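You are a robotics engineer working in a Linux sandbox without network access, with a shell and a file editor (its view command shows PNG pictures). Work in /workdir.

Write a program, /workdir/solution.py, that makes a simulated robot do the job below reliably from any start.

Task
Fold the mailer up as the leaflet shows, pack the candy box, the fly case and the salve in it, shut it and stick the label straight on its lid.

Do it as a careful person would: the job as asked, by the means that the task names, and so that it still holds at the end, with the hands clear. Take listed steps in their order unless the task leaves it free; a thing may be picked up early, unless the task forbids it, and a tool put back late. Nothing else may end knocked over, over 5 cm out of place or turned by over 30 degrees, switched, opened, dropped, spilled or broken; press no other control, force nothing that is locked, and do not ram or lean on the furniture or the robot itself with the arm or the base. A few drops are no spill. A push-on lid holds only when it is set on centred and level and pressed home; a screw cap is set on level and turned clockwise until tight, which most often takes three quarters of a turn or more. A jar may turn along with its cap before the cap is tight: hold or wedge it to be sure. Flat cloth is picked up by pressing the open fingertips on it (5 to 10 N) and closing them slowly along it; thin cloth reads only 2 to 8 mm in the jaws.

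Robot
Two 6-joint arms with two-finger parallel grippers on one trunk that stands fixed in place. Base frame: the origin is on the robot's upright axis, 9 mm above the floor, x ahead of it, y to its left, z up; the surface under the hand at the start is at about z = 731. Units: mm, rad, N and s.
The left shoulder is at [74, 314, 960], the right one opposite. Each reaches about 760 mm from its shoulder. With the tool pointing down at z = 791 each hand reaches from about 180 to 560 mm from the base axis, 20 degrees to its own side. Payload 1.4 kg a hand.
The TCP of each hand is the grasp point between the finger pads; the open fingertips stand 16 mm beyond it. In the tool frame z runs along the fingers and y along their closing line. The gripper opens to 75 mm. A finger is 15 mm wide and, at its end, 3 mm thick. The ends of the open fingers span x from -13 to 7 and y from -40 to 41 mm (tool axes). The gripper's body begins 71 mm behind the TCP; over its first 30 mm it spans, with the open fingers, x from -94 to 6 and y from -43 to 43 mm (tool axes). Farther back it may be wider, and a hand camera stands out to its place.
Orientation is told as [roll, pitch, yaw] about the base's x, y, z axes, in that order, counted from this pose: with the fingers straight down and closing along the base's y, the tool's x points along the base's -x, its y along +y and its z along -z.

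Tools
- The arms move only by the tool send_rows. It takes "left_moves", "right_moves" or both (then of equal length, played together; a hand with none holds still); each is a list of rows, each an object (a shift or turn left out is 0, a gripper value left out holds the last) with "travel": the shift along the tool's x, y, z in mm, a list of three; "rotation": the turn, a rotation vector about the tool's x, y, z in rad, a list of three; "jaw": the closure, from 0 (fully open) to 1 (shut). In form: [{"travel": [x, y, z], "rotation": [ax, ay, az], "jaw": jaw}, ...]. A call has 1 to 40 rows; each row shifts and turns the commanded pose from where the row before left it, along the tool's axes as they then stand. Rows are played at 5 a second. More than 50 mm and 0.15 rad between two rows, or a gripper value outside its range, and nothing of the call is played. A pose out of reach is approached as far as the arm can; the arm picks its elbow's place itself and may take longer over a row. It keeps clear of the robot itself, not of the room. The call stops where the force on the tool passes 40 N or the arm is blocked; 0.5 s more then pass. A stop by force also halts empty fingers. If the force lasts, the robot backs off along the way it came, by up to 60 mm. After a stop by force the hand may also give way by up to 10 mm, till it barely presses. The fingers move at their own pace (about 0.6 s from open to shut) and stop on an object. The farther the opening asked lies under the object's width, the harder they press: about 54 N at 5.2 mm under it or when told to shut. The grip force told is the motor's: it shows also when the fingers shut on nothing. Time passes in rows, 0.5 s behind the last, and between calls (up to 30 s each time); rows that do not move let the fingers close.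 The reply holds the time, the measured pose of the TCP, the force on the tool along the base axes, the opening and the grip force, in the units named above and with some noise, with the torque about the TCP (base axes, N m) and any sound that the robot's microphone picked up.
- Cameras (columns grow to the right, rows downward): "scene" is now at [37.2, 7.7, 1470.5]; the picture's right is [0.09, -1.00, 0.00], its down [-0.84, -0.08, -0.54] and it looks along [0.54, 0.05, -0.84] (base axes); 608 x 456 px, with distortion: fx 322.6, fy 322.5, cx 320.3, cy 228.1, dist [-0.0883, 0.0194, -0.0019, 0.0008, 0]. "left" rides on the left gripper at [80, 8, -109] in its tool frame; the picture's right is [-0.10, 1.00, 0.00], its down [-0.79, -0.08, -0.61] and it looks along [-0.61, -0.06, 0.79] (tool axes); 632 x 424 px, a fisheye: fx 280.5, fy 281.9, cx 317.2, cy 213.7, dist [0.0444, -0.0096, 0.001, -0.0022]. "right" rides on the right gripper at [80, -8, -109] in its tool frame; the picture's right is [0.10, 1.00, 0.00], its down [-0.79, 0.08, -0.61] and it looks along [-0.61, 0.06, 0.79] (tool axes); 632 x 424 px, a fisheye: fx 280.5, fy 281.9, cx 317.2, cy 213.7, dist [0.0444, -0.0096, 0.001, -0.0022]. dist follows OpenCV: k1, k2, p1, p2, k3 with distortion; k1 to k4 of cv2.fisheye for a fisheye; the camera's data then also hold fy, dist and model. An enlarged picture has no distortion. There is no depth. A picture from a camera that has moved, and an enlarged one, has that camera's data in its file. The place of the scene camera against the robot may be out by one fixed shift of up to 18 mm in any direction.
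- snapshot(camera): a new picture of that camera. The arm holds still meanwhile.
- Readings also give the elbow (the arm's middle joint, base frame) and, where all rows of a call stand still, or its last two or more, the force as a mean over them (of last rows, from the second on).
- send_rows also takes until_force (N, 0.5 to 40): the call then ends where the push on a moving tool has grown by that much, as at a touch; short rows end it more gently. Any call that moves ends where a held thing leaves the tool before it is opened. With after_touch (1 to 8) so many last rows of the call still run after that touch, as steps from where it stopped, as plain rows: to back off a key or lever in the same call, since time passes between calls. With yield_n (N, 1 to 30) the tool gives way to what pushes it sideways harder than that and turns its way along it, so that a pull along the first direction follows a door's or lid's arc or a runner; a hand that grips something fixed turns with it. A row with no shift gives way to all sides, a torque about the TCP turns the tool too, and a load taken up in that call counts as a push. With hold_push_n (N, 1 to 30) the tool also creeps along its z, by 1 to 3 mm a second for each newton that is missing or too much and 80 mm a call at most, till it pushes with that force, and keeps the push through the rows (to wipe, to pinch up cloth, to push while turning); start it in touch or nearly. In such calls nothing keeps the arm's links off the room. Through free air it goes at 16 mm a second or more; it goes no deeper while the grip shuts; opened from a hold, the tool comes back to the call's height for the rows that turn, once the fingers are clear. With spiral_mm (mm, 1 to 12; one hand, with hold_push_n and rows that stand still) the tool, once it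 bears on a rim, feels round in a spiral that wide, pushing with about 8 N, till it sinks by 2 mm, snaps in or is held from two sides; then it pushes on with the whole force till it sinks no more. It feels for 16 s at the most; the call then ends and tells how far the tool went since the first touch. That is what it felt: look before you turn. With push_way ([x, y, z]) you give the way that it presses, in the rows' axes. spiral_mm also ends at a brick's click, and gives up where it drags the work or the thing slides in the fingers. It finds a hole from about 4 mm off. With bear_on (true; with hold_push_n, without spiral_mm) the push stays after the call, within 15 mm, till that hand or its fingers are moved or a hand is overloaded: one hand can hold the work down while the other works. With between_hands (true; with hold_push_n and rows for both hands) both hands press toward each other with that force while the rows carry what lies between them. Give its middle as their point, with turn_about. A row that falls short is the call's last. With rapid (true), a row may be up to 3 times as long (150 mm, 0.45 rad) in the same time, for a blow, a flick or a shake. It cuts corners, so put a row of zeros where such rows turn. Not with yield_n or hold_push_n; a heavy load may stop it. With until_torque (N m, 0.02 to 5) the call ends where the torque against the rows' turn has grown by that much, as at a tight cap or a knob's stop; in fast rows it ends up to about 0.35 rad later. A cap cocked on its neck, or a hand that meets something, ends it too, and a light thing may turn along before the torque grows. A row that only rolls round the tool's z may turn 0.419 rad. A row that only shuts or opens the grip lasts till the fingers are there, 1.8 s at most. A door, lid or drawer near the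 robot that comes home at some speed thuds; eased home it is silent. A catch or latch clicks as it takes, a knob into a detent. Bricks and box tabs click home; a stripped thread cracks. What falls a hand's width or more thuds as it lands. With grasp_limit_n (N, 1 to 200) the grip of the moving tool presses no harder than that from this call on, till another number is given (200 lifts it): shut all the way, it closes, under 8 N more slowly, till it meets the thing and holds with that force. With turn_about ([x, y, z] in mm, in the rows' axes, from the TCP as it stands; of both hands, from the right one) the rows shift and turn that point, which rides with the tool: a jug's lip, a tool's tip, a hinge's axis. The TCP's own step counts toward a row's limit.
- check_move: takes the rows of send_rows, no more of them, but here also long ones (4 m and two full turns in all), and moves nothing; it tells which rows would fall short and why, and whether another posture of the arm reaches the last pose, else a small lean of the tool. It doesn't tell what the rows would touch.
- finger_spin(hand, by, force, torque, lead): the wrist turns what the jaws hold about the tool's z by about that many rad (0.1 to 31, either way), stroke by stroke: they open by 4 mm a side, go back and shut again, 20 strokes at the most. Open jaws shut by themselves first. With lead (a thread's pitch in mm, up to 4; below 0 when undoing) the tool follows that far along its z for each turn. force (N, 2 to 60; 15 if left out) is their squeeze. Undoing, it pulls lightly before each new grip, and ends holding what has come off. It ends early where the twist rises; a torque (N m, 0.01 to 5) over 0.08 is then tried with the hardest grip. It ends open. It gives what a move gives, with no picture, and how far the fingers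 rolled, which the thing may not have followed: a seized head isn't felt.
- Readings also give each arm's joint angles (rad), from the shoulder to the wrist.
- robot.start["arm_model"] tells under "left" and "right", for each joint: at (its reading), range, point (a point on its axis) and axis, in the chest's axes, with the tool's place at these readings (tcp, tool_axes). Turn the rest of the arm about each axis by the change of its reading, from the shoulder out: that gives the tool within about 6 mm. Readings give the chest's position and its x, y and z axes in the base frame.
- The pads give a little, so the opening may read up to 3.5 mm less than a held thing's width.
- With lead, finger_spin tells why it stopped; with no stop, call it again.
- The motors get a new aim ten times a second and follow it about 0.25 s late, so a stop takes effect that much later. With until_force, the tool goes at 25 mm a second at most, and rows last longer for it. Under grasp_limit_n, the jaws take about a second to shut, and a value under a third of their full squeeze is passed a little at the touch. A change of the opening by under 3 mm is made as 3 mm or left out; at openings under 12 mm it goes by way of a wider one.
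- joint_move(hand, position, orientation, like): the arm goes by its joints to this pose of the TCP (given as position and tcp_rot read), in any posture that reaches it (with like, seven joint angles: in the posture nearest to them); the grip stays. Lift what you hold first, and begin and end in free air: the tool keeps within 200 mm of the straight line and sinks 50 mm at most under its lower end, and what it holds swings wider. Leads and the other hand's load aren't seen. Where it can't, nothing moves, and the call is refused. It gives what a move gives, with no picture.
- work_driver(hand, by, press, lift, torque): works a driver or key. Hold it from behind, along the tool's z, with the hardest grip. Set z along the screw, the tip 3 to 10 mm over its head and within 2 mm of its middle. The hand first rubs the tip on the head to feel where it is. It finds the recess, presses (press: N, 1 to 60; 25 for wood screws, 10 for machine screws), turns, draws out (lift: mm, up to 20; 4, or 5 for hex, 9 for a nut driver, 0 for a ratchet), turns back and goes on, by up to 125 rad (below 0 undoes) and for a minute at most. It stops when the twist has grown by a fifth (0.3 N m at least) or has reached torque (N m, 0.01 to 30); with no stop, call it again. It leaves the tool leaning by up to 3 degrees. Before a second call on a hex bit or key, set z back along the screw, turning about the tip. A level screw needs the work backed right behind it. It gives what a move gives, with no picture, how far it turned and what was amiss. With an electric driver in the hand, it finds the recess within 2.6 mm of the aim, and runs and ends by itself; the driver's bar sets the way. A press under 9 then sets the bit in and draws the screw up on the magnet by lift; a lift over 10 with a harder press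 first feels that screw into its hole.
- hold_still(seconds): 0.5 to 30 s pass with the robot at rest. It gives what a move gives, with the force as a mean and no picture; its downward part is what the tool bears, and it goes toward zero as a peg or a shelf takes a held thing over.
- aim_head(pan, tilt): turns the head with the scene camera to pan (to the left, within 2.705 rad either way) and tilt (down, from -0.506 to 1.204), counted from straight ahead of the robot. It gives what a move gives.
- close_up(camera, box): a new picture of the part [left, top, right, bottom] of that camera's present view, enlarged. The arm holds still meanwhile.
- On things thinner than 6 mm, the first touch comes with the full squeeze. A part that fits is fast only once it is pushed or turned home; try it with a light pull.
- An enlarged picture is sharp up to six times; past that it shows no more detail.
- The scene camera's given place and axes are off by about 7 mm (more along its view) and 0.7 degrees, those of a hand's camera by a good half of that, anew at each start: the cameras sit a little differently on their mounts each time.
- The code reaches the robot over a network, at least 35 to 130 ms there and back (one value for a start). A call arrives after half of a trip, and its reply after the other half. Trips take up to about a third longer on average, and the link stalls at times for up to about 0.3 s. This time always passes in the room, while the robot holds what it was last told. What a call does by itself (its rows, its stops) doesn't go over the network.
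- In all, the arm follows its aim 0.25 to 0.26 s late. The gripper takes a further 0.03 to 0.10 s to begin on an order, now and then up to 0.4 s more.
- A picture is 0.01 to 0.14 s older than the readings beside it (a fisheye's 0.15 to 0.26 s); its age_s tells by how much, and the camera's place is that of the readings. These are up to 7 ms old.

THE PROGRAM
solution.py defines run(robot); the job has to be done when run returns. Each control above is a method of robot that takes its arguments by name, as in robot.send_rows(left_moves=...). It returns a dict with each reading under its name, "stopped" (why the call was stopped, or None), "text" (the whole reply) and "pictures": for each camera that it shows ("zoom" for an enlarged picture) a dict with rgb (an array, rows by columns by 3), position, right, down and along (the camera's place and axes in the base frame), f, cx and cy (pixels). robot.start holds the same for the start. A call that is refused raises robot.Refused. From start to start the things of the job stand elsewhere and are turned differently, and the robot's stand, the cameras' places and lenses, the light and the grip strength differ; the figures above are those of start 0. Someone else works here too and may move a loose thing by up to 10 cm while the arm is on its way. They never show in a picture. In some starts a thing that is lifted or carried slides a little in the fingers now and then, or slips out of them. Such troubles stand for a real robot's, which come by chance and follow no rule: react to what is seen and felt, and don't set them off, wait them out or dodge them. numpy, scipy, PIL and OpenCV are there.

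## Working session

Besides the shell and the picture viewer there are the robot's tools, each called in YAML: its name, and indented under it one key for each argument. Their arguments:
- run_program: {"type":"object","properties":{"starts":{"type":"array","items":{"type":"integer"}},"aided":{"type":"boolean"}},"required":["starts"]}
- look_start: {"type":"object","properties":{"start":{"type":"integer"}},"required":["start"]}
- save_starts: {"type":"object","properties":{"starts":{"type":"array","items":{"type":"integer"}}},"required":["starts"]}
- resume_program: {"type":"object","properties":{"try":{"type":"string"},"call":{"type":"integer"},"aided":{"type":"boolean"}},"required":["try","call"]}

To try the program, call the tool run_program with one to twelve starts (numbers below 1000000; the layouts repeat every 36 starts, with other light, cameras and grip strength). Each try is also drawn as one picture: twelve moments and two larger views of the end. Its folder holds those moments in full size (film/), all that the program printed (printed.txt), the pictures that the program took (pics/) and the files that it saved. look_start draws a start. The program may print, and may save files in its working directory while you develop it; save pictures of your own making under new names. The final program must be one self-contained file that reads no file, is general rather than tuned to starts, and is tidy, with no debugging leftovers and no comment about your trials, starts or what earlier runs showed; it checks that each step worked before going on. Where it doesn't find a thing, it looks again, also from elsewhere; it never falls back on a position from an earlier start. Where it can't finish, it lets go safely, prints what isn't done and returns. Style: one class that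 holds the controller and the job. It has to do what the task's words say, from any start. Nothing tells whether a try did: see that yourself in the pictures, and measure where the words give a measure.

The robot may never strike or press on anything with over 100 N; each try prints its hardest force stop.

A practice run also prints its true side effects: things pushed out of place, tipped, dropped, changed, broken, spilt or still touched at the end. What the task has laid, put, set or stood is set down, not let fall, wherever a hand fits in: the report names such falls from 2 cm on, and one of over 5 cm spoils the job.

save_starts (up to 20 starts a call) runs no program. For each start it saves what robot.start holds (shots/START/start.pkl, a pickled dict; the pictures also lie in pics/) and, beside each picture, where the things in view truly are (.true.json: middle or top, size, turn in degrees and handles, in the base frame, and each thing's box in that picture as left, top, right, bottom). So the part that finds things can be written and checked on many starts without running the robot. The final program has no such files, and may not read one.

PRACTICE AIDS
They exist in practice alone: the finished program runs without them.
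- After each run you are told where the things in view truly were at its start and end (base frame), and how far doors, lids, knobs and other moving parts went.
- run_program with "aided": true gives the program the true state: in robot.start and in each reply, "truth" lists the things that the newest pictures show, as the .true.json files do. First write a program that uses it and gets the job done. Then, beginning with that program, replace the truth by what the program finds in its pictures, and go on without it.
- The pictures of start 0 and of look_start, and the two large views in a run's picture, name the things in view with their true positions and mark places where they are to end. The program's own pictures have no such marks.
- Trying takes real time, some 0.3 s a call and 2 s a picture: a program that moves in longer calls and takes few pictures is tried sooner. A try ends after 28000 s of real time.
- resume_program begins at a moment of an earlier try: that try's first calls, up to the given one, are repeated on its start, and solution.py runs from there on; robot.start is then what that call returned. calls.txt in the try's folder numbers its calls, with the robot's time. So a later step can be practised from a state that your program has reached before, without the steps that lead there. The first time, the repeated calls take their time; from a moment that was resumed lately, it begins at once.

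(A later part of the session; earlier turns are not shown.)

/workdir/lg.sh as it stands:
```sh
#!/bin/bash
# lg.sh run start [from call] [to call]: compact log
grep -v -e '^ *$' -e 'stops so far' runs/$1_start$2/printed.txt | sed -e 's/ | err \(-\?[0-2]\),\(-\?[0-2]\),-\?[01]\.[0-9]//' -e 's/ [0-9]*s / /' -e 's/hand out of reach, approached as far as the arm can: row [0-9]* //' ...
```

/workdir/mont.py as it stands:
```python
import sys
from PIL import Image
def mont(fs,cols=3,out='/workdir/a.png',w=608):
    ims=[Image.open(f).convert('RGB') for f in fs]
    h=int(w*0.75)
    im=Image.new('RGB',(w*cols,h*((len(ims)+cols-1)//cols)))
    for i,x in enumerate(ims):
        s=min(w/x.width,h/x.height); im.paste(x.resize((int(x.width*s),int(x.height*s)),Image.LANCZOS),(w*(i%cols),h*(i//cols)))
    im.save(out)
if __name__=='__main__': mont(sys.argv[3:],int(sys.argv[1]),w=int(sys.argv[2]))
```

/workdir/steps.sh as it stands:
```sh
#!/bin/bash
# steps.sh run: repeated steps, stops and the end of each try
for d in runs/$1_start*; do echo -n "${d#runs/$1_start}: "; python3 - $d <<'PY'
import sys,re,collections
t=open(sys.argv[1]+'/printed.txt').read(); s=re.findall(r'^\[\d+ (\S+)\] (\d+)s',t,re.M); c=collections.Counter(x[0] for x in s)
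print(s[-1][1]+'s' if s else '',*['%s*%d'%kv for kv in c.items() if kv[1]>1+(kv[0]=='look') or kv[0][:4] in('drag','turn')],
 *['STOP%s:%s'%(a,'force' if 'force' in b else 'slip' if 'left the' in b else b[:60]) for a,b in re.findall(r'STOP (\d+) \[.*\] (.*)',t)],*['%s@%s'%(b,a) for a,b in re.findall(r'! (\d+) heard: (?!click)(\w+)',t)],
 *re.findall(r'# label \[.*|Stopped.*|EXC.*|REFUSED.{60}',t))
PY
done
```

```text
truly, at the end (base frame, mm): mailer middle [429.0, 47.0, 751.0], turned -85.0 degrees; candy box middle [458.0, 315.0, 758.0], turned 81.0 degrees; mailer inside top [433.0, 48.0, 752.0], turned -85.0 degrees; fly case middle [449.0, 425.0, 758.0], turned -22.0 degrees; salve middle [304.0, 334.0, 758.0], turned 101.0 degrees; label middle [275.0, -318.0, 824.0], turned -79.0 degrees; label feeder middle [319.0, -309.0, 787.0], turned -79.0 degrees; mailer left lid wing middle [481.0, 156.0, 858.0], turned to -1.3 degrees (shut 90.0, open 0.0); mailer left wall top middle [421.0, 137.0, 810.0], turned to 70.2 degrees (shut 90.0, open 0.0); mailer left front ear middle [390.0, 135.0, 779.0], turned to 89.4 degrees (shut 90.0, open 0.0); mailer left outer wall middle [420.0, 141.0, 780.0], turned to 89.7 degrees (shut 90.0, open 0.0); mailer left inner wall middle [421.0, 133.0, 783.0], turned to 107.4 degrees (shut 90.0, open 0.0); mailer left back ear middle [452.0, 140.0, 780.0], turned to 89.4 degrees (shut 90.0, open 0.0); mailer leaflet middle [628.0, 397.0, 882.0], turned -93.0 degrees; mailer right inner wall middle [445.0, -138.0, 751.0], turned to -0.0 degrees (shut 90.0, open 0.0); mailer right front ear middle [381.0, -69.0, 778.0], turned to -13.0 degrees (shut 90.0, open 0.0)
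truly, parts that move: mailer right inner wall turns from 90 (shut) to 0 (open) degrees: -0 at the start, -0 to -0 on the way, -0 at the end; mailer right wall top turns from 90 (shut) to 0 (open) degrees: -0 at the start, -0 to 0.1 on the way, 0.1 at the end; mailer right outer wall turns from 90 (shut) to 0 (open) degrees: -0 at the start, -0 to 5.8 on the way, 0.3 at the end; mailer right back ear turns from 90 (shut) to 0 (open) degrees: 0 at the start, -32.8 to 0.2 on the way, -14.6 at the end; mailer right front ear turns from 90 (shut) to 0 (open) degrees: -0 at the start, -27.9 to 0.1 on the way, -13 at the end; mailer right lid wing turns from 90 (shut) to 0 (open) degrees: 0 at the start, 0 to 0.1 on the way, 0.1 at the end; mailer back wall turns from 90 (shut) to 0 (open) degrees: -0 at the start, -0 to 149.5 on the way, 84.8 at the end; mailer front wall turns from 90 (shut) to 0 (open) degrees: 0 at the start, 0 to 147 on the way, 87.1 at the end

start 25: the program ran to its end; ended at 1249 s after 727 calls; force stops 0; side effects: none; picture: runs/091_start25/film.png
truly, at the start (base frame, mm): mailer middle [448.0, 85.0, 736.0], turned -117.0 degrees; candy box middle [541.0, 368.0, 743.0], turned -60.0 degrees; mailer inside top [451.0, 84.0, 738.0], turned -117.0 degrees; fly case middle [396.0, 387.0, 743.0], turned 99.0 degrees; salve middle [386.0, 269.0, 743.0], turned -102.0 degrees; label middle [534.0, -305.0, 810.0], turned -87.0 degrees; mailer right front ear middle [326.0, 21.0, 736.0], turned to -0.0 degrees (shut 90.0, open 0.0); mailer right inner wall middle [363.0, -81.0, 736.0], turned to -0.0 degrees (shut 90.0, open 0.0); mailer right wall top middle [377.0, -53.0, 736.0], turned to -0.0 degrees (shut 90.0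, open 0.0); mailer left front ear middle [428.0, 221.0, 736.0], turned to -0.0 degrees (shut 90.0, open 0.0); mailer right outer wall middle [392.0, -24.0, 736.0], turned to -0.0 degrees (shut 90.0, open 0.0); mailer front wall middle [376.0, 122.0, 736.0], turned to 0.0 degrees (shut 90.0, open 0.0); mailer right back ear middle [467.0, -51.0, 736.0], turned to 0.0 degrees (shut 90.0, open 0.0); mailer left outer wall middle [503.0, 195.0, 736.0], turned to -0.0 degrees (shut 90.0, open 0.0); mailer left wall top middle [518.0, 223.0, 736.0], turned to -0.0 degrees (shut 90.0, open 0.0); mailer left inner wall middle [532.0, 251.0, 736.0], turned to -0.0 degrees (shut 90.0, open 0.0)
truly, at the end (base frame, mm): mailer middle [431.0, 63.0, 736.0], turned -96.0 degrees; candy box middle [440.0, 35.0, 746.0], turned -97.0 degrees; fly case middle [439.0, 63.0, 763.0], turned 83.0 degrees; label middle [435.0, 45.0, 794.0], turned -97.0 degrees; mailer left wall top middle [441.0, 153.0, 794.0], turned to 85.9 degrees (shut 90.0, open 0.0); mailer left front ear middle [412.0, 156.0, 764.0], turned to 89.4 degrees (shut 90.0, open 0.0); mailer left outer wall middle [441.0, 156.0, 765.0], turned to 89.5 degrees (shut 90.0, open 0.0); mailer left inner wall middle [440.0, 149.0, 767.0], turned to 93.4 degrees (shut 90.0, open 0.0); mailer left lid wing middle [441.0, 142.0, 771.0], turned to 94.8 degrees (shut 90.0, open 0.0); label feeder middle [580.0, -303.0, 772.0], turned -87.0 degrees; mailer front wall middle [379.0, 69.0, 765.0], turned to 89.3 degrees (shut 90.0, open 0.0); mailer tuck flap middle [382.0, 68.0, 764.0], turned to 88.0 degrees (shut 90.0, open 0.0); mailer lid middle [431.0, 63.0, 792.0], turned to 91.5 degrees (shut 90.0, open 0.0)
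truly, parts that move: mailer right front ear turns from 90 (shut) to 0 (open) degrees: -0 at the start, -27.9 to 163.5 on the way, 89.4 at the end; mailer right inner wall turns from 90 (shut) to 0 (open) degrees: -0 at the start, -0 to 124 on the way, 91.5 at the end; mailer right wall top turns from 90 (shut) to 0 (open) degrees: -0 at the start, -0 to 94 on the way, 87.8 at the end; mailer left front ear turns from 90 (shut) to 0 (open) degrees: -0 at the start, -27.9 to 155 on the way, 89.4 at the end; mailer right outer wall turns from 90 (shut) to 0 (open) degrees: -0 at the start, -0 to 90.5 on the way, 89.5 at the end; mailer front wall turns from 90 (shut) to 0 (open) degrees: 0 at the start, 0 to 146.8 on the way, 89.3 at the end; mailer right back ear turns from 90 (shut) to 0 (open) degrees: 0 at the start, -30 to 156.1 on the way, 89.5 at the end; mailer left outer wall turns from 90 (shut) to 0 (open) degrees: -0 at the start, -0 to 90.5 on the way, 89.5 at the end

start 27: the program ran to its end; ended at 472 s after 308 calls; force stops 0; side effects: none; picture: runs/091_start27/film.png
truly, at the start (base frame, mm): mailer middle [401.0, -152.0, 743.0], turned -116.0 degrees; candy box middle [559.0, 110.0, 750.0], turned 72.0 degrees; mailer inside top [404.0, -154.0, 745.0], turned -116.0 degrees; fly case middle [350.0, 54.0, 750.0], turned -135.0 degrees; salve middle [420.0, 158.0, 750.0], turned 12.0 degrees; label middle [490.0, -433.0, 817.0], turned -78.0 degrees; mailer right outer wall middle [347.0, -262.0, 743.0], turned to -0.0 degrees (shut 90.0, open 0.0); mailer right front ear middle [280.0, -218.0, 743.0], turned to -0.0 degrees (shut 90.0, open 0.0); mailer right wall top middle [333.0, -291.0, 743.0], turned to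 -0.0 degrees (shut 90.0, open 0.0); mailer right inner wall middle [319.0, -319.0, 743.0], turned to -0.0 degrees (shut 90.0, open 0.0); mailer front wall middle [329.0, -117.0, 743.0], turned to 0.0 degrees (shut 90.0, open 0.0); mailer right back ear middle [422.0, -288.0, 743.0], turned to 0.0 degrees (shut 90.0, open 0.0); mailer back wall middle [473.0, -188.0, 743.0], turned to -0.0 degrees (shut 90.0, open 0.0); mailer right lid wing middle [499.0, -315.0, 743.0], turned to 0.0 degrees (shut 90.0, open 0.0); mailer left front ear middle [379.0, -16.0, 743.0], turned to -0.0 degrees (shut 90.0, open 0.0); mailer lid middle [544.0, -222.0, 743.0], turned to -0.0 degrees (shut 90.0, open 0.0)
truly, at the end (base frame, mm): mailer middle [390.0, -49.0, 760.0], turned -100.0 degrees; candy box middle [531.0, 231.0, 750.0], turned 73.0 degrees; mailer inside top [394.0, -50.0, 760.0], turned -100.0 degrees; fly case middle [493.0, 294.0, 750.0], turned -133.0 degrees; salve middle [418.0, 268.0, 750.0], turned 20.0 degrees; label middle [490.0, -433.0, 817.0], turned -78.0 degrees; mailer right inner wall middle [359.0, -233.0, 760.0], turned to -0.0 degrees (shut 90.0, open 0.0); mailer right front ear middle [324.0, -151.0, 804.0], turned to -18.7 degrees (shut 90.0, open 0.0); mailer right wall top middle [364.0, -202.0, 760.0], turned to -0.0 degrees (shut 90.0, open 0.0); mailer right outer wall middle [370.0, -170.0, 760.0], turned to 0.1 degrees (shut 90.0, open 0.0); label feeder middle [535.0, -424.0, 779.0], turned -78.0 degrees; mailer right back ear middle [447.0, -173.0, 744.0], turned to 0.1 degrees (shut 90.0, open 0.0); mailer left inner wall middle [426.0, 111.0, 787.0], turned to 71.7 degrees (shut 90.0, open 0.0); mailer left front ear middle [362.0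, 69.0, 804.0], turned to -18.7 degrees (shut 90.0, open 0.0); mailer left wall top middle [416.0, 104.0, 760.0], turned to 5.8 degrees (shut 90.0, open 0.0); mailer front wall middle [350.0, -42.0, 803.0], turned to 89.0 degrees (shut 90.0, open 0.0)
truly, parts that move: mailer right outer wall turns from 90 (shut) to 0 (open) degrees: -0 at the start, -0 to 5.8 on the way, 0.1 at the end; mailer right front ear turns from 90 (shut) to 0 (open) degrees: -0 at the start, -37.6 to -0 on the way, -18.7 at the end; mailer right wall top turns from 90 (shut) to 0 (open) degrees: -0 at the start, -0 to -0 on the way, -0 at the end; mailer right inner wall turns from 90 (shut) to 0 (open) degrees: -0 at the start, -0 to -0 on the way, -0 at the end; mailer front wall turns from 90 (shut) to 0 (open) degrees: 0 at the start, 0 to 149.1 on the way, 89 at the end; mailer right back ear turns from 90 (shut) to 0 (open) degrees: 0 at the start, 0 to 0.1 on the way, 0.1 at the end; mailer back wall turns from 90 (shut) to 0 (open) degrees: -0 at the start, -1.9 to 46.2 on the way, 17.8 at the end; mailer right lid wing turns from 90 (shut) to 0 (open) degrees: 0 at the start, 0 to 0 on the way, 0 at the end

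start 30: the program ran to its end; ended at 1234 s after 757 calls; force stops 0; side effects: none; picture: runs/091_start30/film.png
truly, at the start (base frame, mm): mailer middle [360.0, -78.0, 750.0], turned -84.0 degrees; candy box middle [474.0, 203.0, 757.0], turned 11.0 degrees; mailer inside top [364.0, -77.0, 751.0], turned -84.0 degrees; fly case middle [490.0, 342.0, 757.0], turned -38.0 degrees; salve middle [271.0, 348.0, 757.0], turned 93.0 degrees; label middle [524.0, -293.0, 824.0], turned -61.0 degrees; mailer front wall middle [280.0, -86.0, 750.0], turned to 0.0 degrees (shut 90.0, open 0.0); mailer right front ear middle [293.0, -198.0, 750.0], turned to -0.0 degrees (shut 90.0, open 0.0); mailer left inner wall middle [340.0, 108.0, 750.0], turned to -0.0 degrees (shut 90.0, open 0.0); mailer right outer wall middle [373.0, -200.0, 750.0], turned to -0.0 degrees (shut 90.0, open 0.0); mailer back wall middle [440.0, -69.0, 750.0], turned to -0.0 degrees (shut 90.0, open 0.0); mailer left wall top middle [344.0, 76.0, 750.0], turned to -0.0 degrees (shut 90.0, open 0.0); mailer right wall top middle [376.0, -232.0, 750.0], turned to -0.0 degrees (shut 90.0, open 0.0); mailer left front ear middle [269.0, 26.0, 750.0], turned to -0.0 degrees (shut 90.0, open 0.0); mailer right back ear middle [450.0, -181.0, 750.0], turned to 0.0 degrees (shut 90.0, open 0.0); mailer left outer wall middle [347.0, 44.0, 750.0], turned to -0.0 degrees (shut 90.0, open 0.0)
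truly, at the end (base frame, mm): mailer middle [442.0, 63.0, 750.0], turned -92.0 degrees; candy box middle [452.0, 34.0, 760.0], turned -91.0 degrees; fly case middle [448.0, 66.0, 777.0], turned -90.0 degrees; label middle [449.0, 44.0, 808.0], turned -92.0 degrees; mailer left wall top middle [444.0, 153.0, 808.0], turned to 83.7 degrees (shut 90.0, open 0.0); mailer left front ear middle [415.0, 154.0, 778.0], turned to 89.4 degrees (shut 90.0, open 0.0); mailer left outer wall middle [444.0, 156.0, 779.0], turned to 89.5 degrees (shut 90.0, open 0.0); mailer left inner wall middle [444.0, 149.0, 780.0], turned to 95.5 degrees (shut 90.0, open 0.0); mailer left lid wing middle [445.0, 143.0, 784.0], turned to 94.8 degrees (shut 90.0, open 0.0); label feeder middle [564.0, -271.0, 786.0], turned -61.0 degrees; mailer front wall middle [390.0, 64.0, 779.0], turned to 89.3 degrees (shut 90.0, open 0.0); mailer tuck flap middle [393.0, 64.0, 778.0], turned to 88.0 degrees (shut 90.0, open 0.0); mailer lid middle [442.0, 63.0, 805.0], turned to 91.5 degrees (shut 90.0, open 0.0); mailer leaflet middle [661.0, 318.0, 881.0], turned -90.0 degrees
truly, parts that move: mailer front wall turns from 90 (shut) to 0 (open) degrees: 0 at the start, 0 to 146.9 on the way, 89.3 at the end; mailer right front ear turns from 90 (shut) to 0 (open) degrees: -0 at the start, -27.9 to 161.8 on the way, 89.4 at the end; mailer left inner wall turns from 90 (shut) to 0 (open) degrees: -0 at the start, -0 to 128.2 on the way, 95.5 at the end; mailer right outer wall turns from 90 (shut) to 0 (open) degrees: -0 at the start, -0 to 90.5 on the way, 89.5 at the end; mailer back wall turns from 90 (shut) to 0 (open) degrees: -0 at the start, -0.1 to 151.2 on the way, 91.2 at the end; mailer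 left wall top turns from 90 (shut) to 0 (open) degrees: -0 at the start, -0 to 94.3 on the way, 83.7 at the end; mailer right wall top turns from 90 (shut) to 0 (open) degrees: -0 at the start, -1 to 108.2 on the way, 90 at the end; mailer left front ear turns from 90 (shut) to 0 (open) degrees: -0 at the start, -27.9 to 154 on the way, 89.4 at the end

start 10: the program ran to its end; ended at 1393 s after 826 calls; force stops 0; side effects: none; picture: runs/091_start10/film.png
truly, at the start (base frame, mm): mailer middle [273.0, -8.0, 736.0], turned -99.0 degrees; candy box middle [415.0, 274.0, 743.0], turned -145.0 degrees; mailer inside top [277.0, -8.0, 738.0], turned -99.0 degrees; fly case middle [414.0, 445.0, 743.0], turned 19.0 degrees; salve middle [239.0, 427.0, 743.0], turned 33.0 degrees; label middle [474.0, -291.0, 810.0], turned -68.0 degrees; mailer back wall middle [352.0, -20.0, 736.0], turned to -0.0 degrees (shut 90.0, open 0.0); mailer front wall middle [193.0, 4.0, 736.0], turned to 0.0 degrees (shut 90.0, open 0.0); mailer right outer wall middle [254.0, -129.0, 736.0], turned to -0.0 degrees (shut 90.0, open 0.0); mailer right back ear middle [334.0, -131.0, 736.0], turned to 0.0 degrees (shut 90.0, open 0.0); mailer right front ear middle [177.0, -107.0, 736.0], turned to -0.0 degrees (shut 90.0, open 0.0); mailer right wall top middle [249.0, -161.0, 736.0], turned to -0.0 degrees (shut 90.0, open 0.0); mailer left outer wall middle [291.0, 113.0, 736.0], turned to -0.0 degrees (shut 90.0, open 0.0); mailer lid middle [430.0, -32.0, 736.0], turned to -0.0 degrees (shut 90.0, open 0.0); mailer right inner wall middle [244.0, -192.0, 736.0], turned to -0.0 degrees (shut 90.0, open 0.0); mailer left back ear middle [368.0, 91.0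, 736.0], turned to 0.0 degrees (shut 90.0, open 0.0)
truly, at the end (base frame, mm): mailer middle [433.0, 31.0, 736.0], turned -87.0 degrees; fly case middle [440.0, 27.0, 763.0], turned -85.0 degrees; label middle [441.0, 13.0, 794.0], turned -86.0 degrees; label feeder middle [517.0, -274.0, 772.0], turned -68.0 degrees; mailer leaflet middle [585.0, 424.0, 868.0], turned -88.0 degrees; mailer left wall top middle [428.0, 121.0, 795.0], turned to 81.9 degrees (shut 90.0, open 0.0); mailer left front ear middle [398.0, 119.0, 764.0], turned to 89.4 degrees (shut 90.0, open 0.0); mailer left outer wall middle [427.0, 124.0, 766.0], turned to 89.6 degrees (shut 90.0, open 0.0); mailer left inner wall middle [428.0, 117.0, 767.0], turned to 97.3 degrees (shut 90.0, open 0.0); mailer left lid wing middle [429.0, 111.0, 771.0], turned to 96.0 degrees (shut 90.0, open 0.0); mailer right wall top middle [438.0, -59.0, 795.0], turned to 87.4 degrees (shut 90.0, open 0.0); mailer right front ear middle [409.0, -61.0, 764.0], turned to 89.4 degrees (shut 90.0, open 0.0)
truly, parts that move: mailer back wall turns from 90 (shut) to 0 (open) degrees: -0 at the start, -0 to 152.5 on the way, 91.2 at the end; mailer front wall turns from 90 (shut) to 0 (open) degrees: 0 at the start, 0 to 146.9 on the way, 89.3 at the end; mailer right outer wall turns from 90 (shut) to 0 (open) degrees: -0 at the start, -0 to 90.5 on the way, 89.5 at the end; mailer right back ear turns from 90 (shut) to 0 (open) degrees: 0 at the start, -44.7 to 172 on the way, 89.5 at the end; mailer right front ear turns from 90 (shut) to 0 (open) degrees: -0 at the start, -27.9 to 162.6 on the way, 89.4 at the end; mailer right wall top turns from 90 (shut) to 0 (open) degrees: -0 at the start, -0 to 93.2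 on the way, 87.4 at the end; mailer left outer wall turns from 90 (shut) to 0 (open) degrees: -0 at the start, -0.4 to 90.5 on the way, 89.6 at the end; mailer lid turns from 90 (shut) to 0 (open) degrees: -0 at the start, -4.5 to 91.5 on the way, 91.5 at the end

start 23: the program ran to its end; ended at 211 s after 151 calls; force stops 0; side effects: none; picture: runs/091_start23/film.png
truly, at the start (base frame, mm): mailer middle [459.0, -22.0, 748.0], turned -72.0 degrees; candy box middle [525.0, 254.0, 755.0], turned 19.0 degrees; mailer inside top [463.0, -21.0, 750.0], turned -72.0 degrees; fly case middle [348.0, 304.0, 755.0], turned 93.0 degrees; salve middle [494.0, 386.0, 755.0], turned 110.0 degrees; label middle [599.0, -354.0, 822.0], turned -39.0 degrees; mailer front wall middle [383.0, -47.0, 748.0], turned to 0.0 degrees (shut 90.0, open 0.0); mailer left front ear middle [349.0, 60.0, 748.0], turned to -0.0 degrees (shut 90.0, open 0.0); mailer right front ear middle [419.0, -154.0, 748.0], turned to -0.0 degrees (shut 90.0, open 0.0); mailer left outer wall middle [421.0, 94.0, 748.0], turned to -0.0 degrees (shut 90.0, open 0.0); mailer right outer wall middle [497.0, -139.0, 748.0], turned to -0.0 degrees (shut 90.0, open 0.0); mailer left wall top middle [411.0, 125.0, 748.0], turned to -0.0 degrees (shut 90.0, open 0.0); mailer right wall top middle [507.0, -169.0, 748.0], turned to -0.0 degrees (shut 90.0, open 0.0); mailer left inner wall middle [401.0, 155.0, 748.0], turned to -0.0 degrees (shut 90.0, open 0.0); mailer back wall middle [536.0, 3.0, 748.0], turned to -0.0 degrees (shut 90.0, open 0.0); mailer right inner wall middle [517.0, -199.0, 748.0], turned to -0.0 degrees (shut 90.0, open 0.0)
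truly, at the end (base frame, mm): mailer middle [448.0, 4.0, 756.0], turned -89.0 degrees; candy box middle [485.0, 275.0, 755.0], turned 18.0 degrees; mailer inside top [452.0, 4.0, 757.0], turned -89.0 degrees; fly case middle [348.0, 304.0, 755.0], turned 93.0 degrees; salve middle [494.0, 386.0, 755.0], turned 110.0 degrees; label middle [599.0, -354.0, 822.0], turned -39.0 degrees; mailer left inner wall middle [449.0, 175.0, 782.0], turned to 53.0 degrees (shut 90.0, open 0.0); mailer left front ear middle [372.0, 115.0, 780.0], turned to 0.1 degrees (shut 90.0, open 0.0); mailer right inner wall middle [452.0, -183.0, 756.0], turned to -0.0 degrees (shut 90.0, open 0.0); mailer right front ear middle [377.0, -110.0, 780.0], turned to 0.1 degrees (shut 90.0, open 0.0); mailer left wall top middle [445.0, 158.0, 757.0], turned to 9.0 degrees (shut 90.0, open 0.0); mailer right wall top middle [451.0, -151.0, 756.0], turned to 0.1 degrees (shut 90.0, open 0.0); mailer left outer wall middle [446.0, 126.0, 756.0], turned to -0.0 degrees (shut 90.0, open 0.0); mailer right outer wall middle [451.0, -119.0, 756.0], turned to 0.0 degrees (shut 90.0, open 0.0); mailer leaflet middle [665.0, 448.0, 879.0], turned -76.0 degrees; label feeder middle [627.0, -318.0, 784.0], turned -39.0 degrees
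truly, parts that move: mailer front wall turns from 90 (shut) to 0 (open) degrees: 0 at the start, 0 to 54.3 on the way, 24.9 at the end; mailer left front ear turns from 90 (shut) to 0 (open) degrees: -0 at the start, -0 to 0.1 on the way, 0.1 at the end; mailer right front ear turns from 90 (shut) to 0 (open) degrees: -0 at the start, -0.7 to 0.1 on the way, 0.1 at the end; mailer left outer wall turns from 90 (shut) to 0 (open) degrees: -0 at the start, -0.1 to 1.7 on the way, -0 at the end; mailer right outer wall turns from 90 (shut) to 0 (open) degrees: -0 at the start, -0 to 3.1 on the way, 0 at the end; mailer left wall top turns from 90 (shut) to 0 (open) degrees: -0 at the start, -0 to 26.4 on the way, 9 at the end; mailer right wall top turns from 90 (shut) to 0 (open) degrees: -0 at the start, -0 to 0.1 on the way, 0.1 at the end; mailer left inner wall turns from 90 (shut) to 0 (open) degrees: -0 at the start, -0 to 112.6 on the way, 53 at the end
```

```bash
cd /workdir; ./steps.sh 091; grep -h 'sees label' runs/091*/printed.txt; echo; ./lg.sh 091 9 490; echo; ./lg.sh 091 19 500; echo; ./lg.sh 091 23 100
```

```text
1: 1561s slide*6 crease_top_l*2 seat_tab_l*2 shift*3 drag_s*2 pack_s*2 drag_f*1 stick_label_-_1*2 STOP658:slip # label [  6.7 -22.2  60. ] 1.3
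10: 1393s slide*2 shift*4 drag_c*1 drag_f*1 # label [  3.8 -19.4  60. ] 0.4
16: 1300s look*3 drag_c*1 drag_f*2 slide*2 shift*2 pack_s*2 STOP595:slip # label [  3.6 -21.9  60. ] -0.1
17: 1368s drag_c*1 drag_s*1 slide*3 shift*2 stick_label_1_0*3 # label [  5.2 -20.7  60. ] -0.1
19: 961s drag_s*1 slide*2 shift*2 pack_c*2 STOP493:slip Stopped, as the mailer is not to be seen as it should be. Not done: packing, shutting the lid, sticking the label on.
21: 1239s drag_s*1 slide*3 lift_back*2 shift*2 STOP193:force STOP357:slip # label [  8.5 -20.2  60. ] 0.6
22: 774s slide*11 press_top_l*4 STOP421:slip STOP444:force Stopped, as the tab of the mailer's left side does not click. Not done: folding it up, packing, shutting the lid, sticking the label on.
23: 190s drag_c*1 STOP140:slip Stopped, as the mailer is not to be seen as it should be. Not done: folding it up, packing, shutting the lid, sticking the label on.
25: 1248s drag_s*1 slide*2 drag_c*1 # label [  4.4 -17.6  60. ] -0.8
27: 460s drag_c*1 drag_s*1 drag_f*1 slide*5 bend_front*4 Stopped, as the mailer is not to be seen as it should be. Not done: folding it up, packing, shutting the lid, sticking the label on.
30: 1234s drag_c*1 fold_ear_l_-*2 shift*2 drag_f*1 STOP347:slip STOP351:slip STOP501:slip STOP504:slip STOP505:slip # label [  5.3 -18.7  60. ] -0.4
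9: 1008s raise_inner_l*2 pack_c*2 Stopped, as the mailer is not to be seen as it should be. Not done: packing, shutting the lid, sticking the label on.
  # hand sees label (array([-6.5,  0.1,  7.1]), -0.0)
  # hand sees label (array([-5.7, -0.4,  6.6]), 0.1)
  # hand sees label (array([-4.5, -4.5,  4.8]), -0.0)
  # hand sees label (array([-1.7, -4.1,  4. ]), 0.7)
  # hand sees label (array([-3.3, -3.8,  7.1]), 0.4)
  # hand sees label (array([-3.2, -3.8,  5.9]), 0.2)
  # hand sees label (array([-3.1, -3.8,  6. ]), 0.7)
  # hand sees label (array([-2.8, -1.5,  4.7]), 0.6)
  # hand sees label (array([-3.8, -3.7,  5.1]), -0.1)
  # hand sees label (array([-4.5, -3.9,  7.6]), -0.1)

[508 pack_c] Rbe~90 Ri~90 at 417,49,2
  # hand sees candy box True [2.5 3.7] 0
[533 pack_c] at 416,48,2
  # hand sees salve True [0.3 1.2] -90
[560 pack_s] at 413,49,3
  # hand sees fly case True [2.1 0.3] 0
[585 pack_f] Lfe~90 Rfe=89~90 Rbe=89~90 Ro=90~90 Rt=88~90 Ri=91~90 | err 84,160,-26.6 at 413,49,3
Stopped, as the mailer is not to be seen as it should be. Not done: packing, shutting the lid, sticking the label on.

[509 seat_tab_r] Ro~91 Rt~91 Ri~102 at 443,42,4
[521 press_top_r] at 443,42,4
  # hand sees candy box True [2.5 0.8] 0
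[546 pack_c] F=89~89 Rfe=89~90 Rbe=89~89 Ro=90~90 Rt=90~90 Ri=90~90 at 330,-105,35
  # hand sees candy box True [ 0.1 -1.7] 0
[573 pack_c] B=91~90 | err 131,53,1.4 tilt3 at 330,-105,35
Stopped, as the mailer is not to be seen as it should be. Not done: packing, shutting the lid, sticking the label on.

[107 slide] at 447,-19,3
[120 raise_inner_l] Lt=12~0 Li=63~76 at 446,-20,3
  # first -15 20
[133 crease_wall_-] F~25 Lt=12~0 Li=63~77 at 443,-18,3
  # first 50 20
  STOP 140 ['sweep:855', 'go:831', 'move:731', 'play:1796'] stopped in row 9 (left hand): the held thing left the tool; the commanded pose is now the measured one
[150 crease_wall_1] Lt=9~0 Li=53~77 | err 12,-21,1.5 tilt9 at 443,-18,3
Stopped, as the mailer is not to be seen as it should be. Not done: folding it up, packing, shutting the lid, sticking the label on.
```

```bash
cd /workdir && awk '$1>=484 && $1<=508 || $1>=561 && $1<=585' runs/091_start9/trace.txt | grep -v settle | cut -c1-150; echo;  awk '$1>=522 && $1<=573' runs/091_start19/trace.txt | grep -v settle| cut -c1-150; rm -f a.png; python3 mont.py 3 520 runs/091_start9/v_508*.png runs/091_start9/v_533*.png runs/091_start9/v_585*.png runs/091_start19/v_546*.png runs/091_start23/v_150*.png $(ls runs/091_start27/v_*.png | tail -1)
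```

```text
484 press_top:5 R -1,89,65 e -1,0,5 F -1,0,6 w0.0 | 
485 press_top:5 R 0,91,65 e 0,2,5 F -1,1,10 w0.0 | Rt=81 Ri=98
486 press_top:5 R -0,87,65 e -0,-2,5 F -0,-0,17 w0.0 | Rt=90 Ri=90
487 press_top:6 R -0,89,91 e -0,0,1 F 0,0,-2 w0.0 | 
488 withdraw:5 R -196,440,250 e 1,0,-0 F -2,-1,-2 w0.0 | 
494 pack:4 L 102,366,85 e 4,3,3 F -5,-0,0 w74.9 | 
498 pack:13 L 100,368,26 e -2,1,-1 F -4,-1,1 w72.0 | 
503 pack:15 L 103,367,17 e 1,-0,14 F 0,0,7 w72.0 | 
504 pack:16 L 100,370,17 e -2,4,14 F -1,-0,7 w0.0 | 
505 pack:23 L 100,370,17 e -2,4,14 F -1,0,6 w0.0 | 
506 pack:24 L 100,371,18 e -2,4,16 F 0,0,1 w74.9 | 
507 withdraw:5 L -164,359,253 e -2,-0,3 F 4,0,3 w74.9 | 
566 pack:4 L 133,217,86 e 0,-1,3 F -8,1,-0 w74.6 | 
570 pack:13 L 134,218,28 e -1,0,0 F 1,-0,2 w59.8 | 
572 pack:15 L 134,219,3 e -1,1,0 F 0,1,0 w59.8 | 
573 pack:16 L 135,218,1 e -0,1,-2 F -2,0,1 w35.5 | 
574 pack:25 L 134,218,50 e -1,1,2 F -0,1,-3 w35.5 | 
575 pack:25 L 11,-9,61 e 6,-6,13 F -3,3,4 w35.8 | Lw=-2 x=416 y=-126 yaw=31
580 pack:27 L 25,-11,55 e 16,-8,28 F -4,5,17 w35.8 | x=420 y=-130 z=744 tilt=3
581 pack:28 L 25,-14,53 e 16,-11,26 F -3,5,15 w47.4 | z=742
582 pack:29 L -42,59,150 e -1,2,2 F 3,-3,1 w47.7 | tilt=0
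583 withdraw:5 L -155,360,250 e -0,1,0 F -2,-1,-3 w47.7 | Rt=88

526 pack:4 L 134,195,78 e -1,1,-4 F -10,1,-0 w74.9 | 
530 pack:13 L 136,196,23 e -2,1,-4 F -3,0,1 w72.0 | 
535 pack:15 L 135,194,2 e -3,-0,-1 F 1,0,3 w72.0 | 
536 pack:16 L 136,194,2 e -1,-0,-1 F 0,0,3 w47.3 | 
537 pack:25 L 135,194,47 e -2,-0,-0 F 5,-1,-2 w47.3 | 
538 pack:25 L 1,-26,24 e -6,3,-8 F -3,3,-0 w47.3 | B=91 lid=1 x=327 y=-108 yaw=35
541 pack:27 L 8,-25,7 e -2,4,-4 F -3,2,3 w47.1 | 
542 pack:28 L 15,-28,10 e 4,1,-1 F -1,0,-0 w60.3 | 
543 pack:29 L -39,30,132 e 0,-1,1 F 4,-4,0 w60.1 | 
544 withdraw:5 L -176,371,247 e -0,-1,-2 F -2,-1,-0 w60.1 | 
552 pack:4 L 170,27,81 e 0,1,-1 F -5,3,-0 w74.9 | 
556 pack:13 L 170,27,24 e 1,3,-4 F 3,-3,1 w72.0 | 
560 pack:15 L 168,26,1 e -0,1,-1 F -0,1,3 w72.0 | 
561 pack:16 L 169,25,1 e 0,-0,-2 F 0,1,4 w47.3 | 
562 pack:25 L 168,25,48 e -1,0,-0 F -1,1,-3 w47.3 | 
563 pack:25 L 7,-26,25 e -0,3,-7 F 2,-4,-0 w47.3 | x=253 y=-223 yaw=31
568 pack:27 L 7,-29,10 e -4,-0,-2 F 0,-2,6 w47.3 | 
569 pack:28 L 14,-26,10 e 3,3,-2 F -3,5,1 w60.3 | 
570 pack:29 L -40,31,131 e -1,-0,-1 F 3,-7,1 w60.3 | x=247 z=745 yaw=33 tilt=13
571 withdraw:5 L 214,468,248 e 0,1,-2 F -1,-2,-1 w60.3 | y=-225 z=741 tilt=3
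```

View /workdir/a.png

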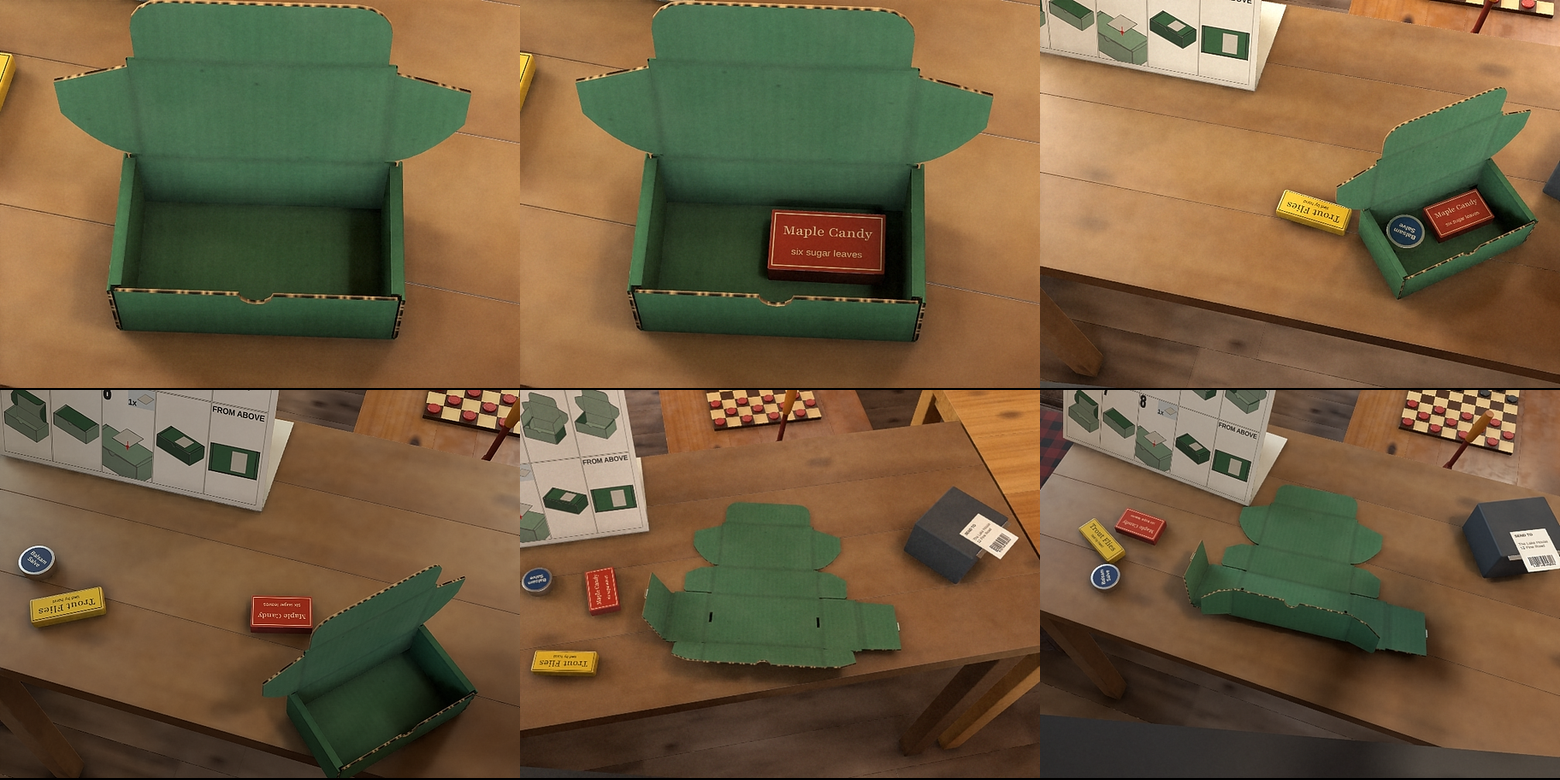

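```bash
cd /workdir && cat track.py; ./lg.sh 091 27 130; echo; ./lg.sh 091 22 380; cat ev.py
```

```text
NAMES = list(PANELS)
PARENTS = [NAMES.index(p[0]) if p[0] else -1 for p in PANELS.values()]
TWISTS = [(p[1](p[2], 90) - p[1](p[2], -90)) / 2 if p[0] else (about([0, 0, 0], [0, 0, 1], 90) - about([0, 0, 0], [0, 0, 1], -90)) / 2
          for p in PANELS.values()]


def chart_blank():
    """A map of the panels in mm cells, and points on their outlines: place, outward normal, panel, panel beyond."""
    chart, rims = np.full((600, 600), -1, np.int8), []
    for k, panel in enumerate(PANELS.values()):
        cv2.fillPoly(chart, [np.round(np.add(panel[3], 299.5)).astype(np.int32)], k)
    for k, panel in enumerate(PANELS.values()):
        for point, normal in zip(*along_edges(np.array(panel[3], float), 6)):
            beyond = chart[tuple((point + 2 * normal + 300).astype(int)[1::-1])]
            joined = beyond >= 0 and (PARENTS[beyond] == k or PARENTS[k] == beyond)
            rims.append((point, normal, k, beyond if joined else -1))
    return chart, *map(np.array, zip(*rims))


CHART, RIM, RIM_NORMAL, RIM_PANEL, RIM_BEYOND = chart_blank()
CARRIES = np.eye(len(NAMES), dtype=bool)
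for k, parent in reversed(list(enumerate(PARENTS))[1:]):
    CARRIES[parent] |= CARRIES[k]


def shape_frames(shapes):
    """The panels' frames for rows of (heading, the folds in the order of NAMES, x, y)."""
    angles = np.radians(shapes)[:, :, None, None]
    frames = np.empty((len(shapes), len(NAMES), 4, 4))
    for k, (parent, K) in enumerate(zip(PARENTS, TWISTS)):
        frames[:, k] = np.eye(4) + np.sin(angles[:, k]) * K + (1 - np.cos(angles[:, k])) * (K @ K)
        if k:
            frames[:, k] = frames[:, parent] @ frames[:, k]
        else:
            frames[:, 0, :2, 3] = shapes[:, -2:]
    return frames


def rim_pixels(pic, T, shapes, which, hide=True):
    """Where the camera sees these rim points of each shape: pixels, outward normals, and which are in sight."""
    F = (T @ shape_frames(shapes)).astype(np.float32)
    eyes = -np.einsum("nkji,nkj->nki", F[..., :3, :3], F[..., :3, 3])
    faces = np.sign(eyes[..., 2])
    panel, beyond = RIM_PANEL[which], RIM_BEYOND[which]
    own, face = F[:, panel, :3], faces[:, panel, None]
    P = np.einsum("npij,pj->npi", own[..., :3], RIM[which]) + own[..., 3]
    out = face * np.cross(unit(P), np.einsum("npij,pj->npi", own[..., :3], np.cross([0, 0, 1], RIM_NORMAL[which])))
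    P = (P + 1.5 * np.where(beyond[:, None] < 0, face * own[..., 2], unit(out))).astype(np.float32)
    bent = np.abs(shapes[:, np.maximum(panel, beyond)]) > 45
    seen = np.linalg.norm(out, axis=2) * np.where(beyond < 0, 1, np.where(faces[:, beyond] != faces[:, panel], 0.5, 0.3 * bent))
    for k in range(len(NAMES) * hide):
        ray = P @ F[:, k, :3, :3]
        share = -eyes[:, k, None, 2] / (ray[..., 2] + 1e-6)
        cell = np.clip(eyes[:, k, None, :2] + share[..., None] * ray[..., :2] + 300, 0, 599).astype(int)
        seen *= (CHART[cell[..., 1], cell[..., 0]] != k) | (share > 0.999) | (panel == k) | (beyond == k)
    return project(pic, P), unit(out[..., :2]), seen


def silhouettes(pic, T, shapes, size):
    """The masks, of this smaller size, that these shapes fill in the picture."""
    masks = np.zeros((len(shapes), *size), np.uint8)
    for F, panel in zip((T @ shape_frames(shapes)).swapaxes(0, 1), PANELS.values()):
        corners = project(pic, np.einsum("nij,pj->npi", F[:, :3, :2], panel[3]) + F[:, None, :3, 3])
        for mask, polygon in zip(masks, (corners + 0.5) * size[0] / len(pic["rgb"]) - 0.5):
            cv2.fillPoly(mask, [np.round(8 * polygon).astype(np.int32)], 1, shift=3)
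    return masks


def edge_maps(pic):
    """For 16 outward directions, how much each pixel looks like the end of a green face."""
    def slopes(image):
        image = cv2.GaussianBlur(image, (0, 0), 0.9)
        return cv2.cartToPolar(*[cv2.Sobel(image, -1, *d) / 8 for d in ((1, 0), (0, 1))])
    green = np.clip((greenness(pic) + 0.03) / 0.17, 0, 1)
    fall, rise = slopes(green)
    shade, lighter = slopes(np.log(pic["rgb"][..., 1] + np.float32(15)))
    shade = 0.6 * cv2.erode(green, np.ones((3, 3))) * shade**2 / (shade**2 + 0.04**2)
    return np.array([3 * fall * np.maximum(-np.cos(rise - way), 0)**6 + shade * np.cos(lighter - way)**6
                     for way in np.arange(16, dtype=np.float32) * np.float32(np.pi / 8)])


def look_up(maps, pixels, normals):
    ways = np.round(np.arctan2(normals[..., 1], normals[..., 0]) * 8 / np.pi).astype(int) % 16
    u, v = np.moveaxis(np.clip(pixels + 0.5, 0, [maps.shape[2] - 1, maps.shape[1] - 1]).astype(int), -1, 0)
    return maps[ways, v, u]


def fit_shape(pic, T, guess, spreads, shift=40, swing=12):
    """The mailer's shape that suits the picture best, each fold within its spread of the guess.

    Gives the score of its edges and its silhouette, the shape, and the share of its edges that were found."""
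    scale = pic["f"] / T[2, 3]
    green = cv2.resize(np.clip(greenness(pic) / 0.04, -1, 1), None, fx=0.5 / scale, fy=0.5 / scale, interpolation=cv2.INTER_AREA)
    sharp = edge_maps(pic)
    width = 1 + 2 * round(1.5 * scale)
    bare = cv2.erode((greenness(pic) < -0.05).astype(np.float32), np.ones((2 * width + 1, 2 * width + 1)))
    soft = np.array([cv2.blur(cv2.dilate(m, np.ones((width, width))) - 0.2 - 0.5 * bare, (width, width)) for m in sharp])
    soft[:, [0, -1]] = soft[:, :, [0, -1]] = 0
    everything = np.ones(len(RIM), bool)
    shape = guess.copy()

    def place(which, shift, swing):
        shapes = np.tile(shape, (2 * (swing // 2) + 1, 1))
        shapes[:, 0] += np.linspace(-swing, swing, len(shapes))
        moves = np.mgrid[-shift:shift + 1:2.5, -shift:shift + 1:2.5].reshape(2, -1).T
        best = []
        for turned in shapes:
            three = np.tile(turned, (3, 1))
            three[1:, -2:] += np.eye(2)
            p, n, seen = rim_pixels(pic, T, three, which)
            shown = seen[0] > 0
            fits = look_up(soft, p[0, shown] + np.tensordot(moves, (p[1:] - p[0])[:, shown], 1), n[0, shown]) @ seen[0, shown]
            turned[-2:] += moves[fits.argmax()]
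            best.append(fits.max())
        return shapes[np.argmax(best)]

    def scores(shapes, which):
        p, n, seen = rim_pixels(pic, T, shapes, which)
        return (look_up(soft, p, n) * seen).sum(1) + np.tensordot(silhouettes(pic, T, shapes, green.shape), green) / 30

    def swivel(k, which):
        reach = np.ptp(RIM[which], axis=0)[int(PANELS[NAMES[k]][1] is alongside)] + 20
        angles = np.arange(max(guess[k] - spreads[k], -25), min(guess[k] + spreads[k], 165), 170 / reach)
        shapes = np.tile(shape, (len(angles) + 1, 1))
        shapes[1:, k] = angles
        return shapes[np.argmax(scores(shapes, which) - 2 * np.abs(shapes[:, k] - guess[k]) / spreads[k])]

    def refine(which, reach):
        p, n, seen = (a[0] for a in rim_pixels(pic, T, shape[None], everything))
        offsets = np.arange(-reach * scale, reach * scale + 0.1, 0.5)
        profile = cv2.blur(look_up(sharp, p[:, None] + offsets[:, None] * n[:, None], n[:, None]), (3, 1))
        peak = np.argmax(profile * (1 - 0.4 * (offsets / offsets[0])**2), 1)
        weight = np.minimum(profile[np.arange(len(p)), peak], 0.7)
        found = (seen > 0) & (weight > 0.2)
        target = p[found] + offsets[peak[found], None] * n[found]
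        moved = rim_pixels(pic, T, np.vstack([shape, shape + 0.05 * np.eye(len(shape))]), found, hide=False)[0]
        miss = np.sum((moved - target) * n[found], 2) / scale
        J = np.clip((miss[1:] - miss[0]) / 0.05, -6, 6)
        w = (seen * weight)[found] / (1 + (3 * miss[0] / reach)**2)
        prior = np.r_[0, (3 / spreads[1:])**2, 0, 0]
        step = np.linalg.solve(J * w @ J.T + np.diag(prior + 0.02), prior * (guess - shape) - J * w @ miss[0])
        return shape + step, seen @ found, seen.sum()

    unsure = spreads > 30
    known = ~CARRIES[unsure].any(0)
    shape = place(known[RIM_PANEL], shift, swing)
    for k in np.flatnonzero(spreads > 5):
        unsure[k] = False
        known = ~CARRIES[unsure].any(0)
        shape = swivel(k, (CARRIES[k] & known)[RIM_PANEL])
    shape = refine(everything, 4)[0]
    shape = place(everything, 10, 2)
    for k in np.flatnonzero(spreads > 5):
        shape = swivel(k, CARRIES[k][RIM_PANEL])
    for reach in (4, 3, 2, 2):
        shape, found, seen = refine(everything, reach)
    return scores(shape[None], everything)[0], shape, found / seen
[141 slide] at 399,-63,-22
[151 slide] at 387,-54,-17
[161 slide] at 385,-49,-14
[171 slide] at 385,-49,-14
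[181 slide] at 384,-47,-14
[194 raise_inner_l] Lt=6~-0 Li=72~79 at 385,-47,-14
  # first -15 14
[207 crease_wall_-] F~26 at 387,-47,-14
  # first 50 20
[220 crease_wall_1] B~17 at 388,-46,-13
[243 bend_front] F~39 B~25 Lfe=-13~-6 Li=72~81 Rfe=-13~-13 tilt10 at 387,-46,-13
[264 bend_front] F=88~22 B~31 Lfe=-14~-5 Li=72~85 tilt11 at 387,-46,-12
[286 bend_front] F=89~11 Lfe=-18~-7 Li=72~83 Rfe=-18~-7 | err -4,-3,0.8 tilt15 at 380,-50,-9
[307 bend_front] F=89~11 Lfe=-19~-7 Li=72~83 Rfe=-19~-7 | err -3,-2,0.8 tilt18 at 380,-50,-9
Stopped, as the mailer is not to be seen as it should be. Not done: folding it up, packing, shutting the lid, sticking the label on.

[396 roll_side_l] Lo=51~52 Lt=50~49 Li=45~46 at 424,48,4
[410 crease_top_l] at 424,46,4
  STOP 421 ['seat_tab:1278', 'go:831', 'move:731', 'play:1796'] stopped in row 3 (left hand): the held thing left the tool; the commanded pose is now the measured one
  STOP 444 ['seat_tab:1288', 'go:831', 'move:731', 'play:1796'] stopped in row 4 (left hand): the force on the tool passed its limit at 40 N (the readings are from after 
[449 seat_tab_l] Lbe=90~80 Lo=90~91 Lt=70~91 Li=109~104 at 425,47,5
[460 press_top_l] Lbe=90~79 Lt=70~90 Li=108~97 at 425,47,5
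[468 press_top_l] Lfe=90~80 Lbe=89~79 Lt=70~92 Li=108~93 at 425,47,5
[479 press_top_l] Lfe=90~80 Lbe=89~79 Lt=70~92 Li=108~94 at 425,47,5
[491 press_top_l] Lfe=89~79 Lbe=89~79 Lt=70~93 Li=107~93 at 425,47,4
Stopped, as the tab of the mailer's left side does not click. Not done: folding it up, packing, shutting the lid, sticking the label on.
exec(open('tr.py').read().split("if __name__")[0])
from multiprocessing import Pool
def truth(f,d):
    n=int(re.search(r'v_(\d+)',f)[1]); t={}
    for l in open(os.path.dirname(f)+'/trace.txt'):
        if int(l.split()[0])>n: break
        t.update({k:float(v) for k,v in re.findall(r'(\w+)=(-?\d+)',l.split('|')[1])})
    t.update({v:d['truth'][k]['now'] for k,v in SHORT.items() if k in d['truth']}); return t
def errs(folds,t,locked):
    g=lambda k:t.get(SH[k],0); e={}
    for k in folds:
        if k in locked or 'top' in k: continue
        e[SH[k]]=folds[k]-g(k)+((folds[k.replace('inner','top')]-g(k.replace('inner','top'))) if 'inner' in k else 0)
    return e
def one(f):
    t0=time.process_time(); j,d=resurvey(f); t=truth(f,d)
    return f[5:-4],errs(d['folds'],t,j.locked),errs(j.folds,t,j.locked),(1,0),time.process_time()-t0,np.linalg.norm((j.box-d['box'])[:2,3])
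if __name__=='__main__':
    fs=[f for a in sys.argv[1:] for f in sorted(glob.glob('runs/%s/v_*.pkl'%a)) if 'before' in pickle.load(open(f,'rb')) and not re.search('slide|look|drag',f)]
    R=Pool(2).map(one,fs) if fs else pickle.load(open('/tmp/ev.pkl','rb')); pickle.dump(R,open('/tmp/ev.pkl','wb'))
    for k in [k for k in LONG if k[1:]!='t']:
        print(k,*['%.1f/%.0f/%d'%(np.mean(np.abs(e)),np.percentile(np.abs(e),98),np.sum(np.abs(e)>15)) for e in ([r[i][k] for r in R if k in r[i]] for i in (1,2))],end=' | ')
    print('\ntime',np.mean([r[4] for r in R]),len(R))
    for r in R:
        bad={k:round(v) for k,v in r[2].items() if abs(v)>(30 if k[1:]=='i' else 15)}
        if bad or r[3][0]<.75 or r[3][1]>150 or r[5]>3: print(r[0],bad,'%.2f %d'%r[3],round(r[5]))
```

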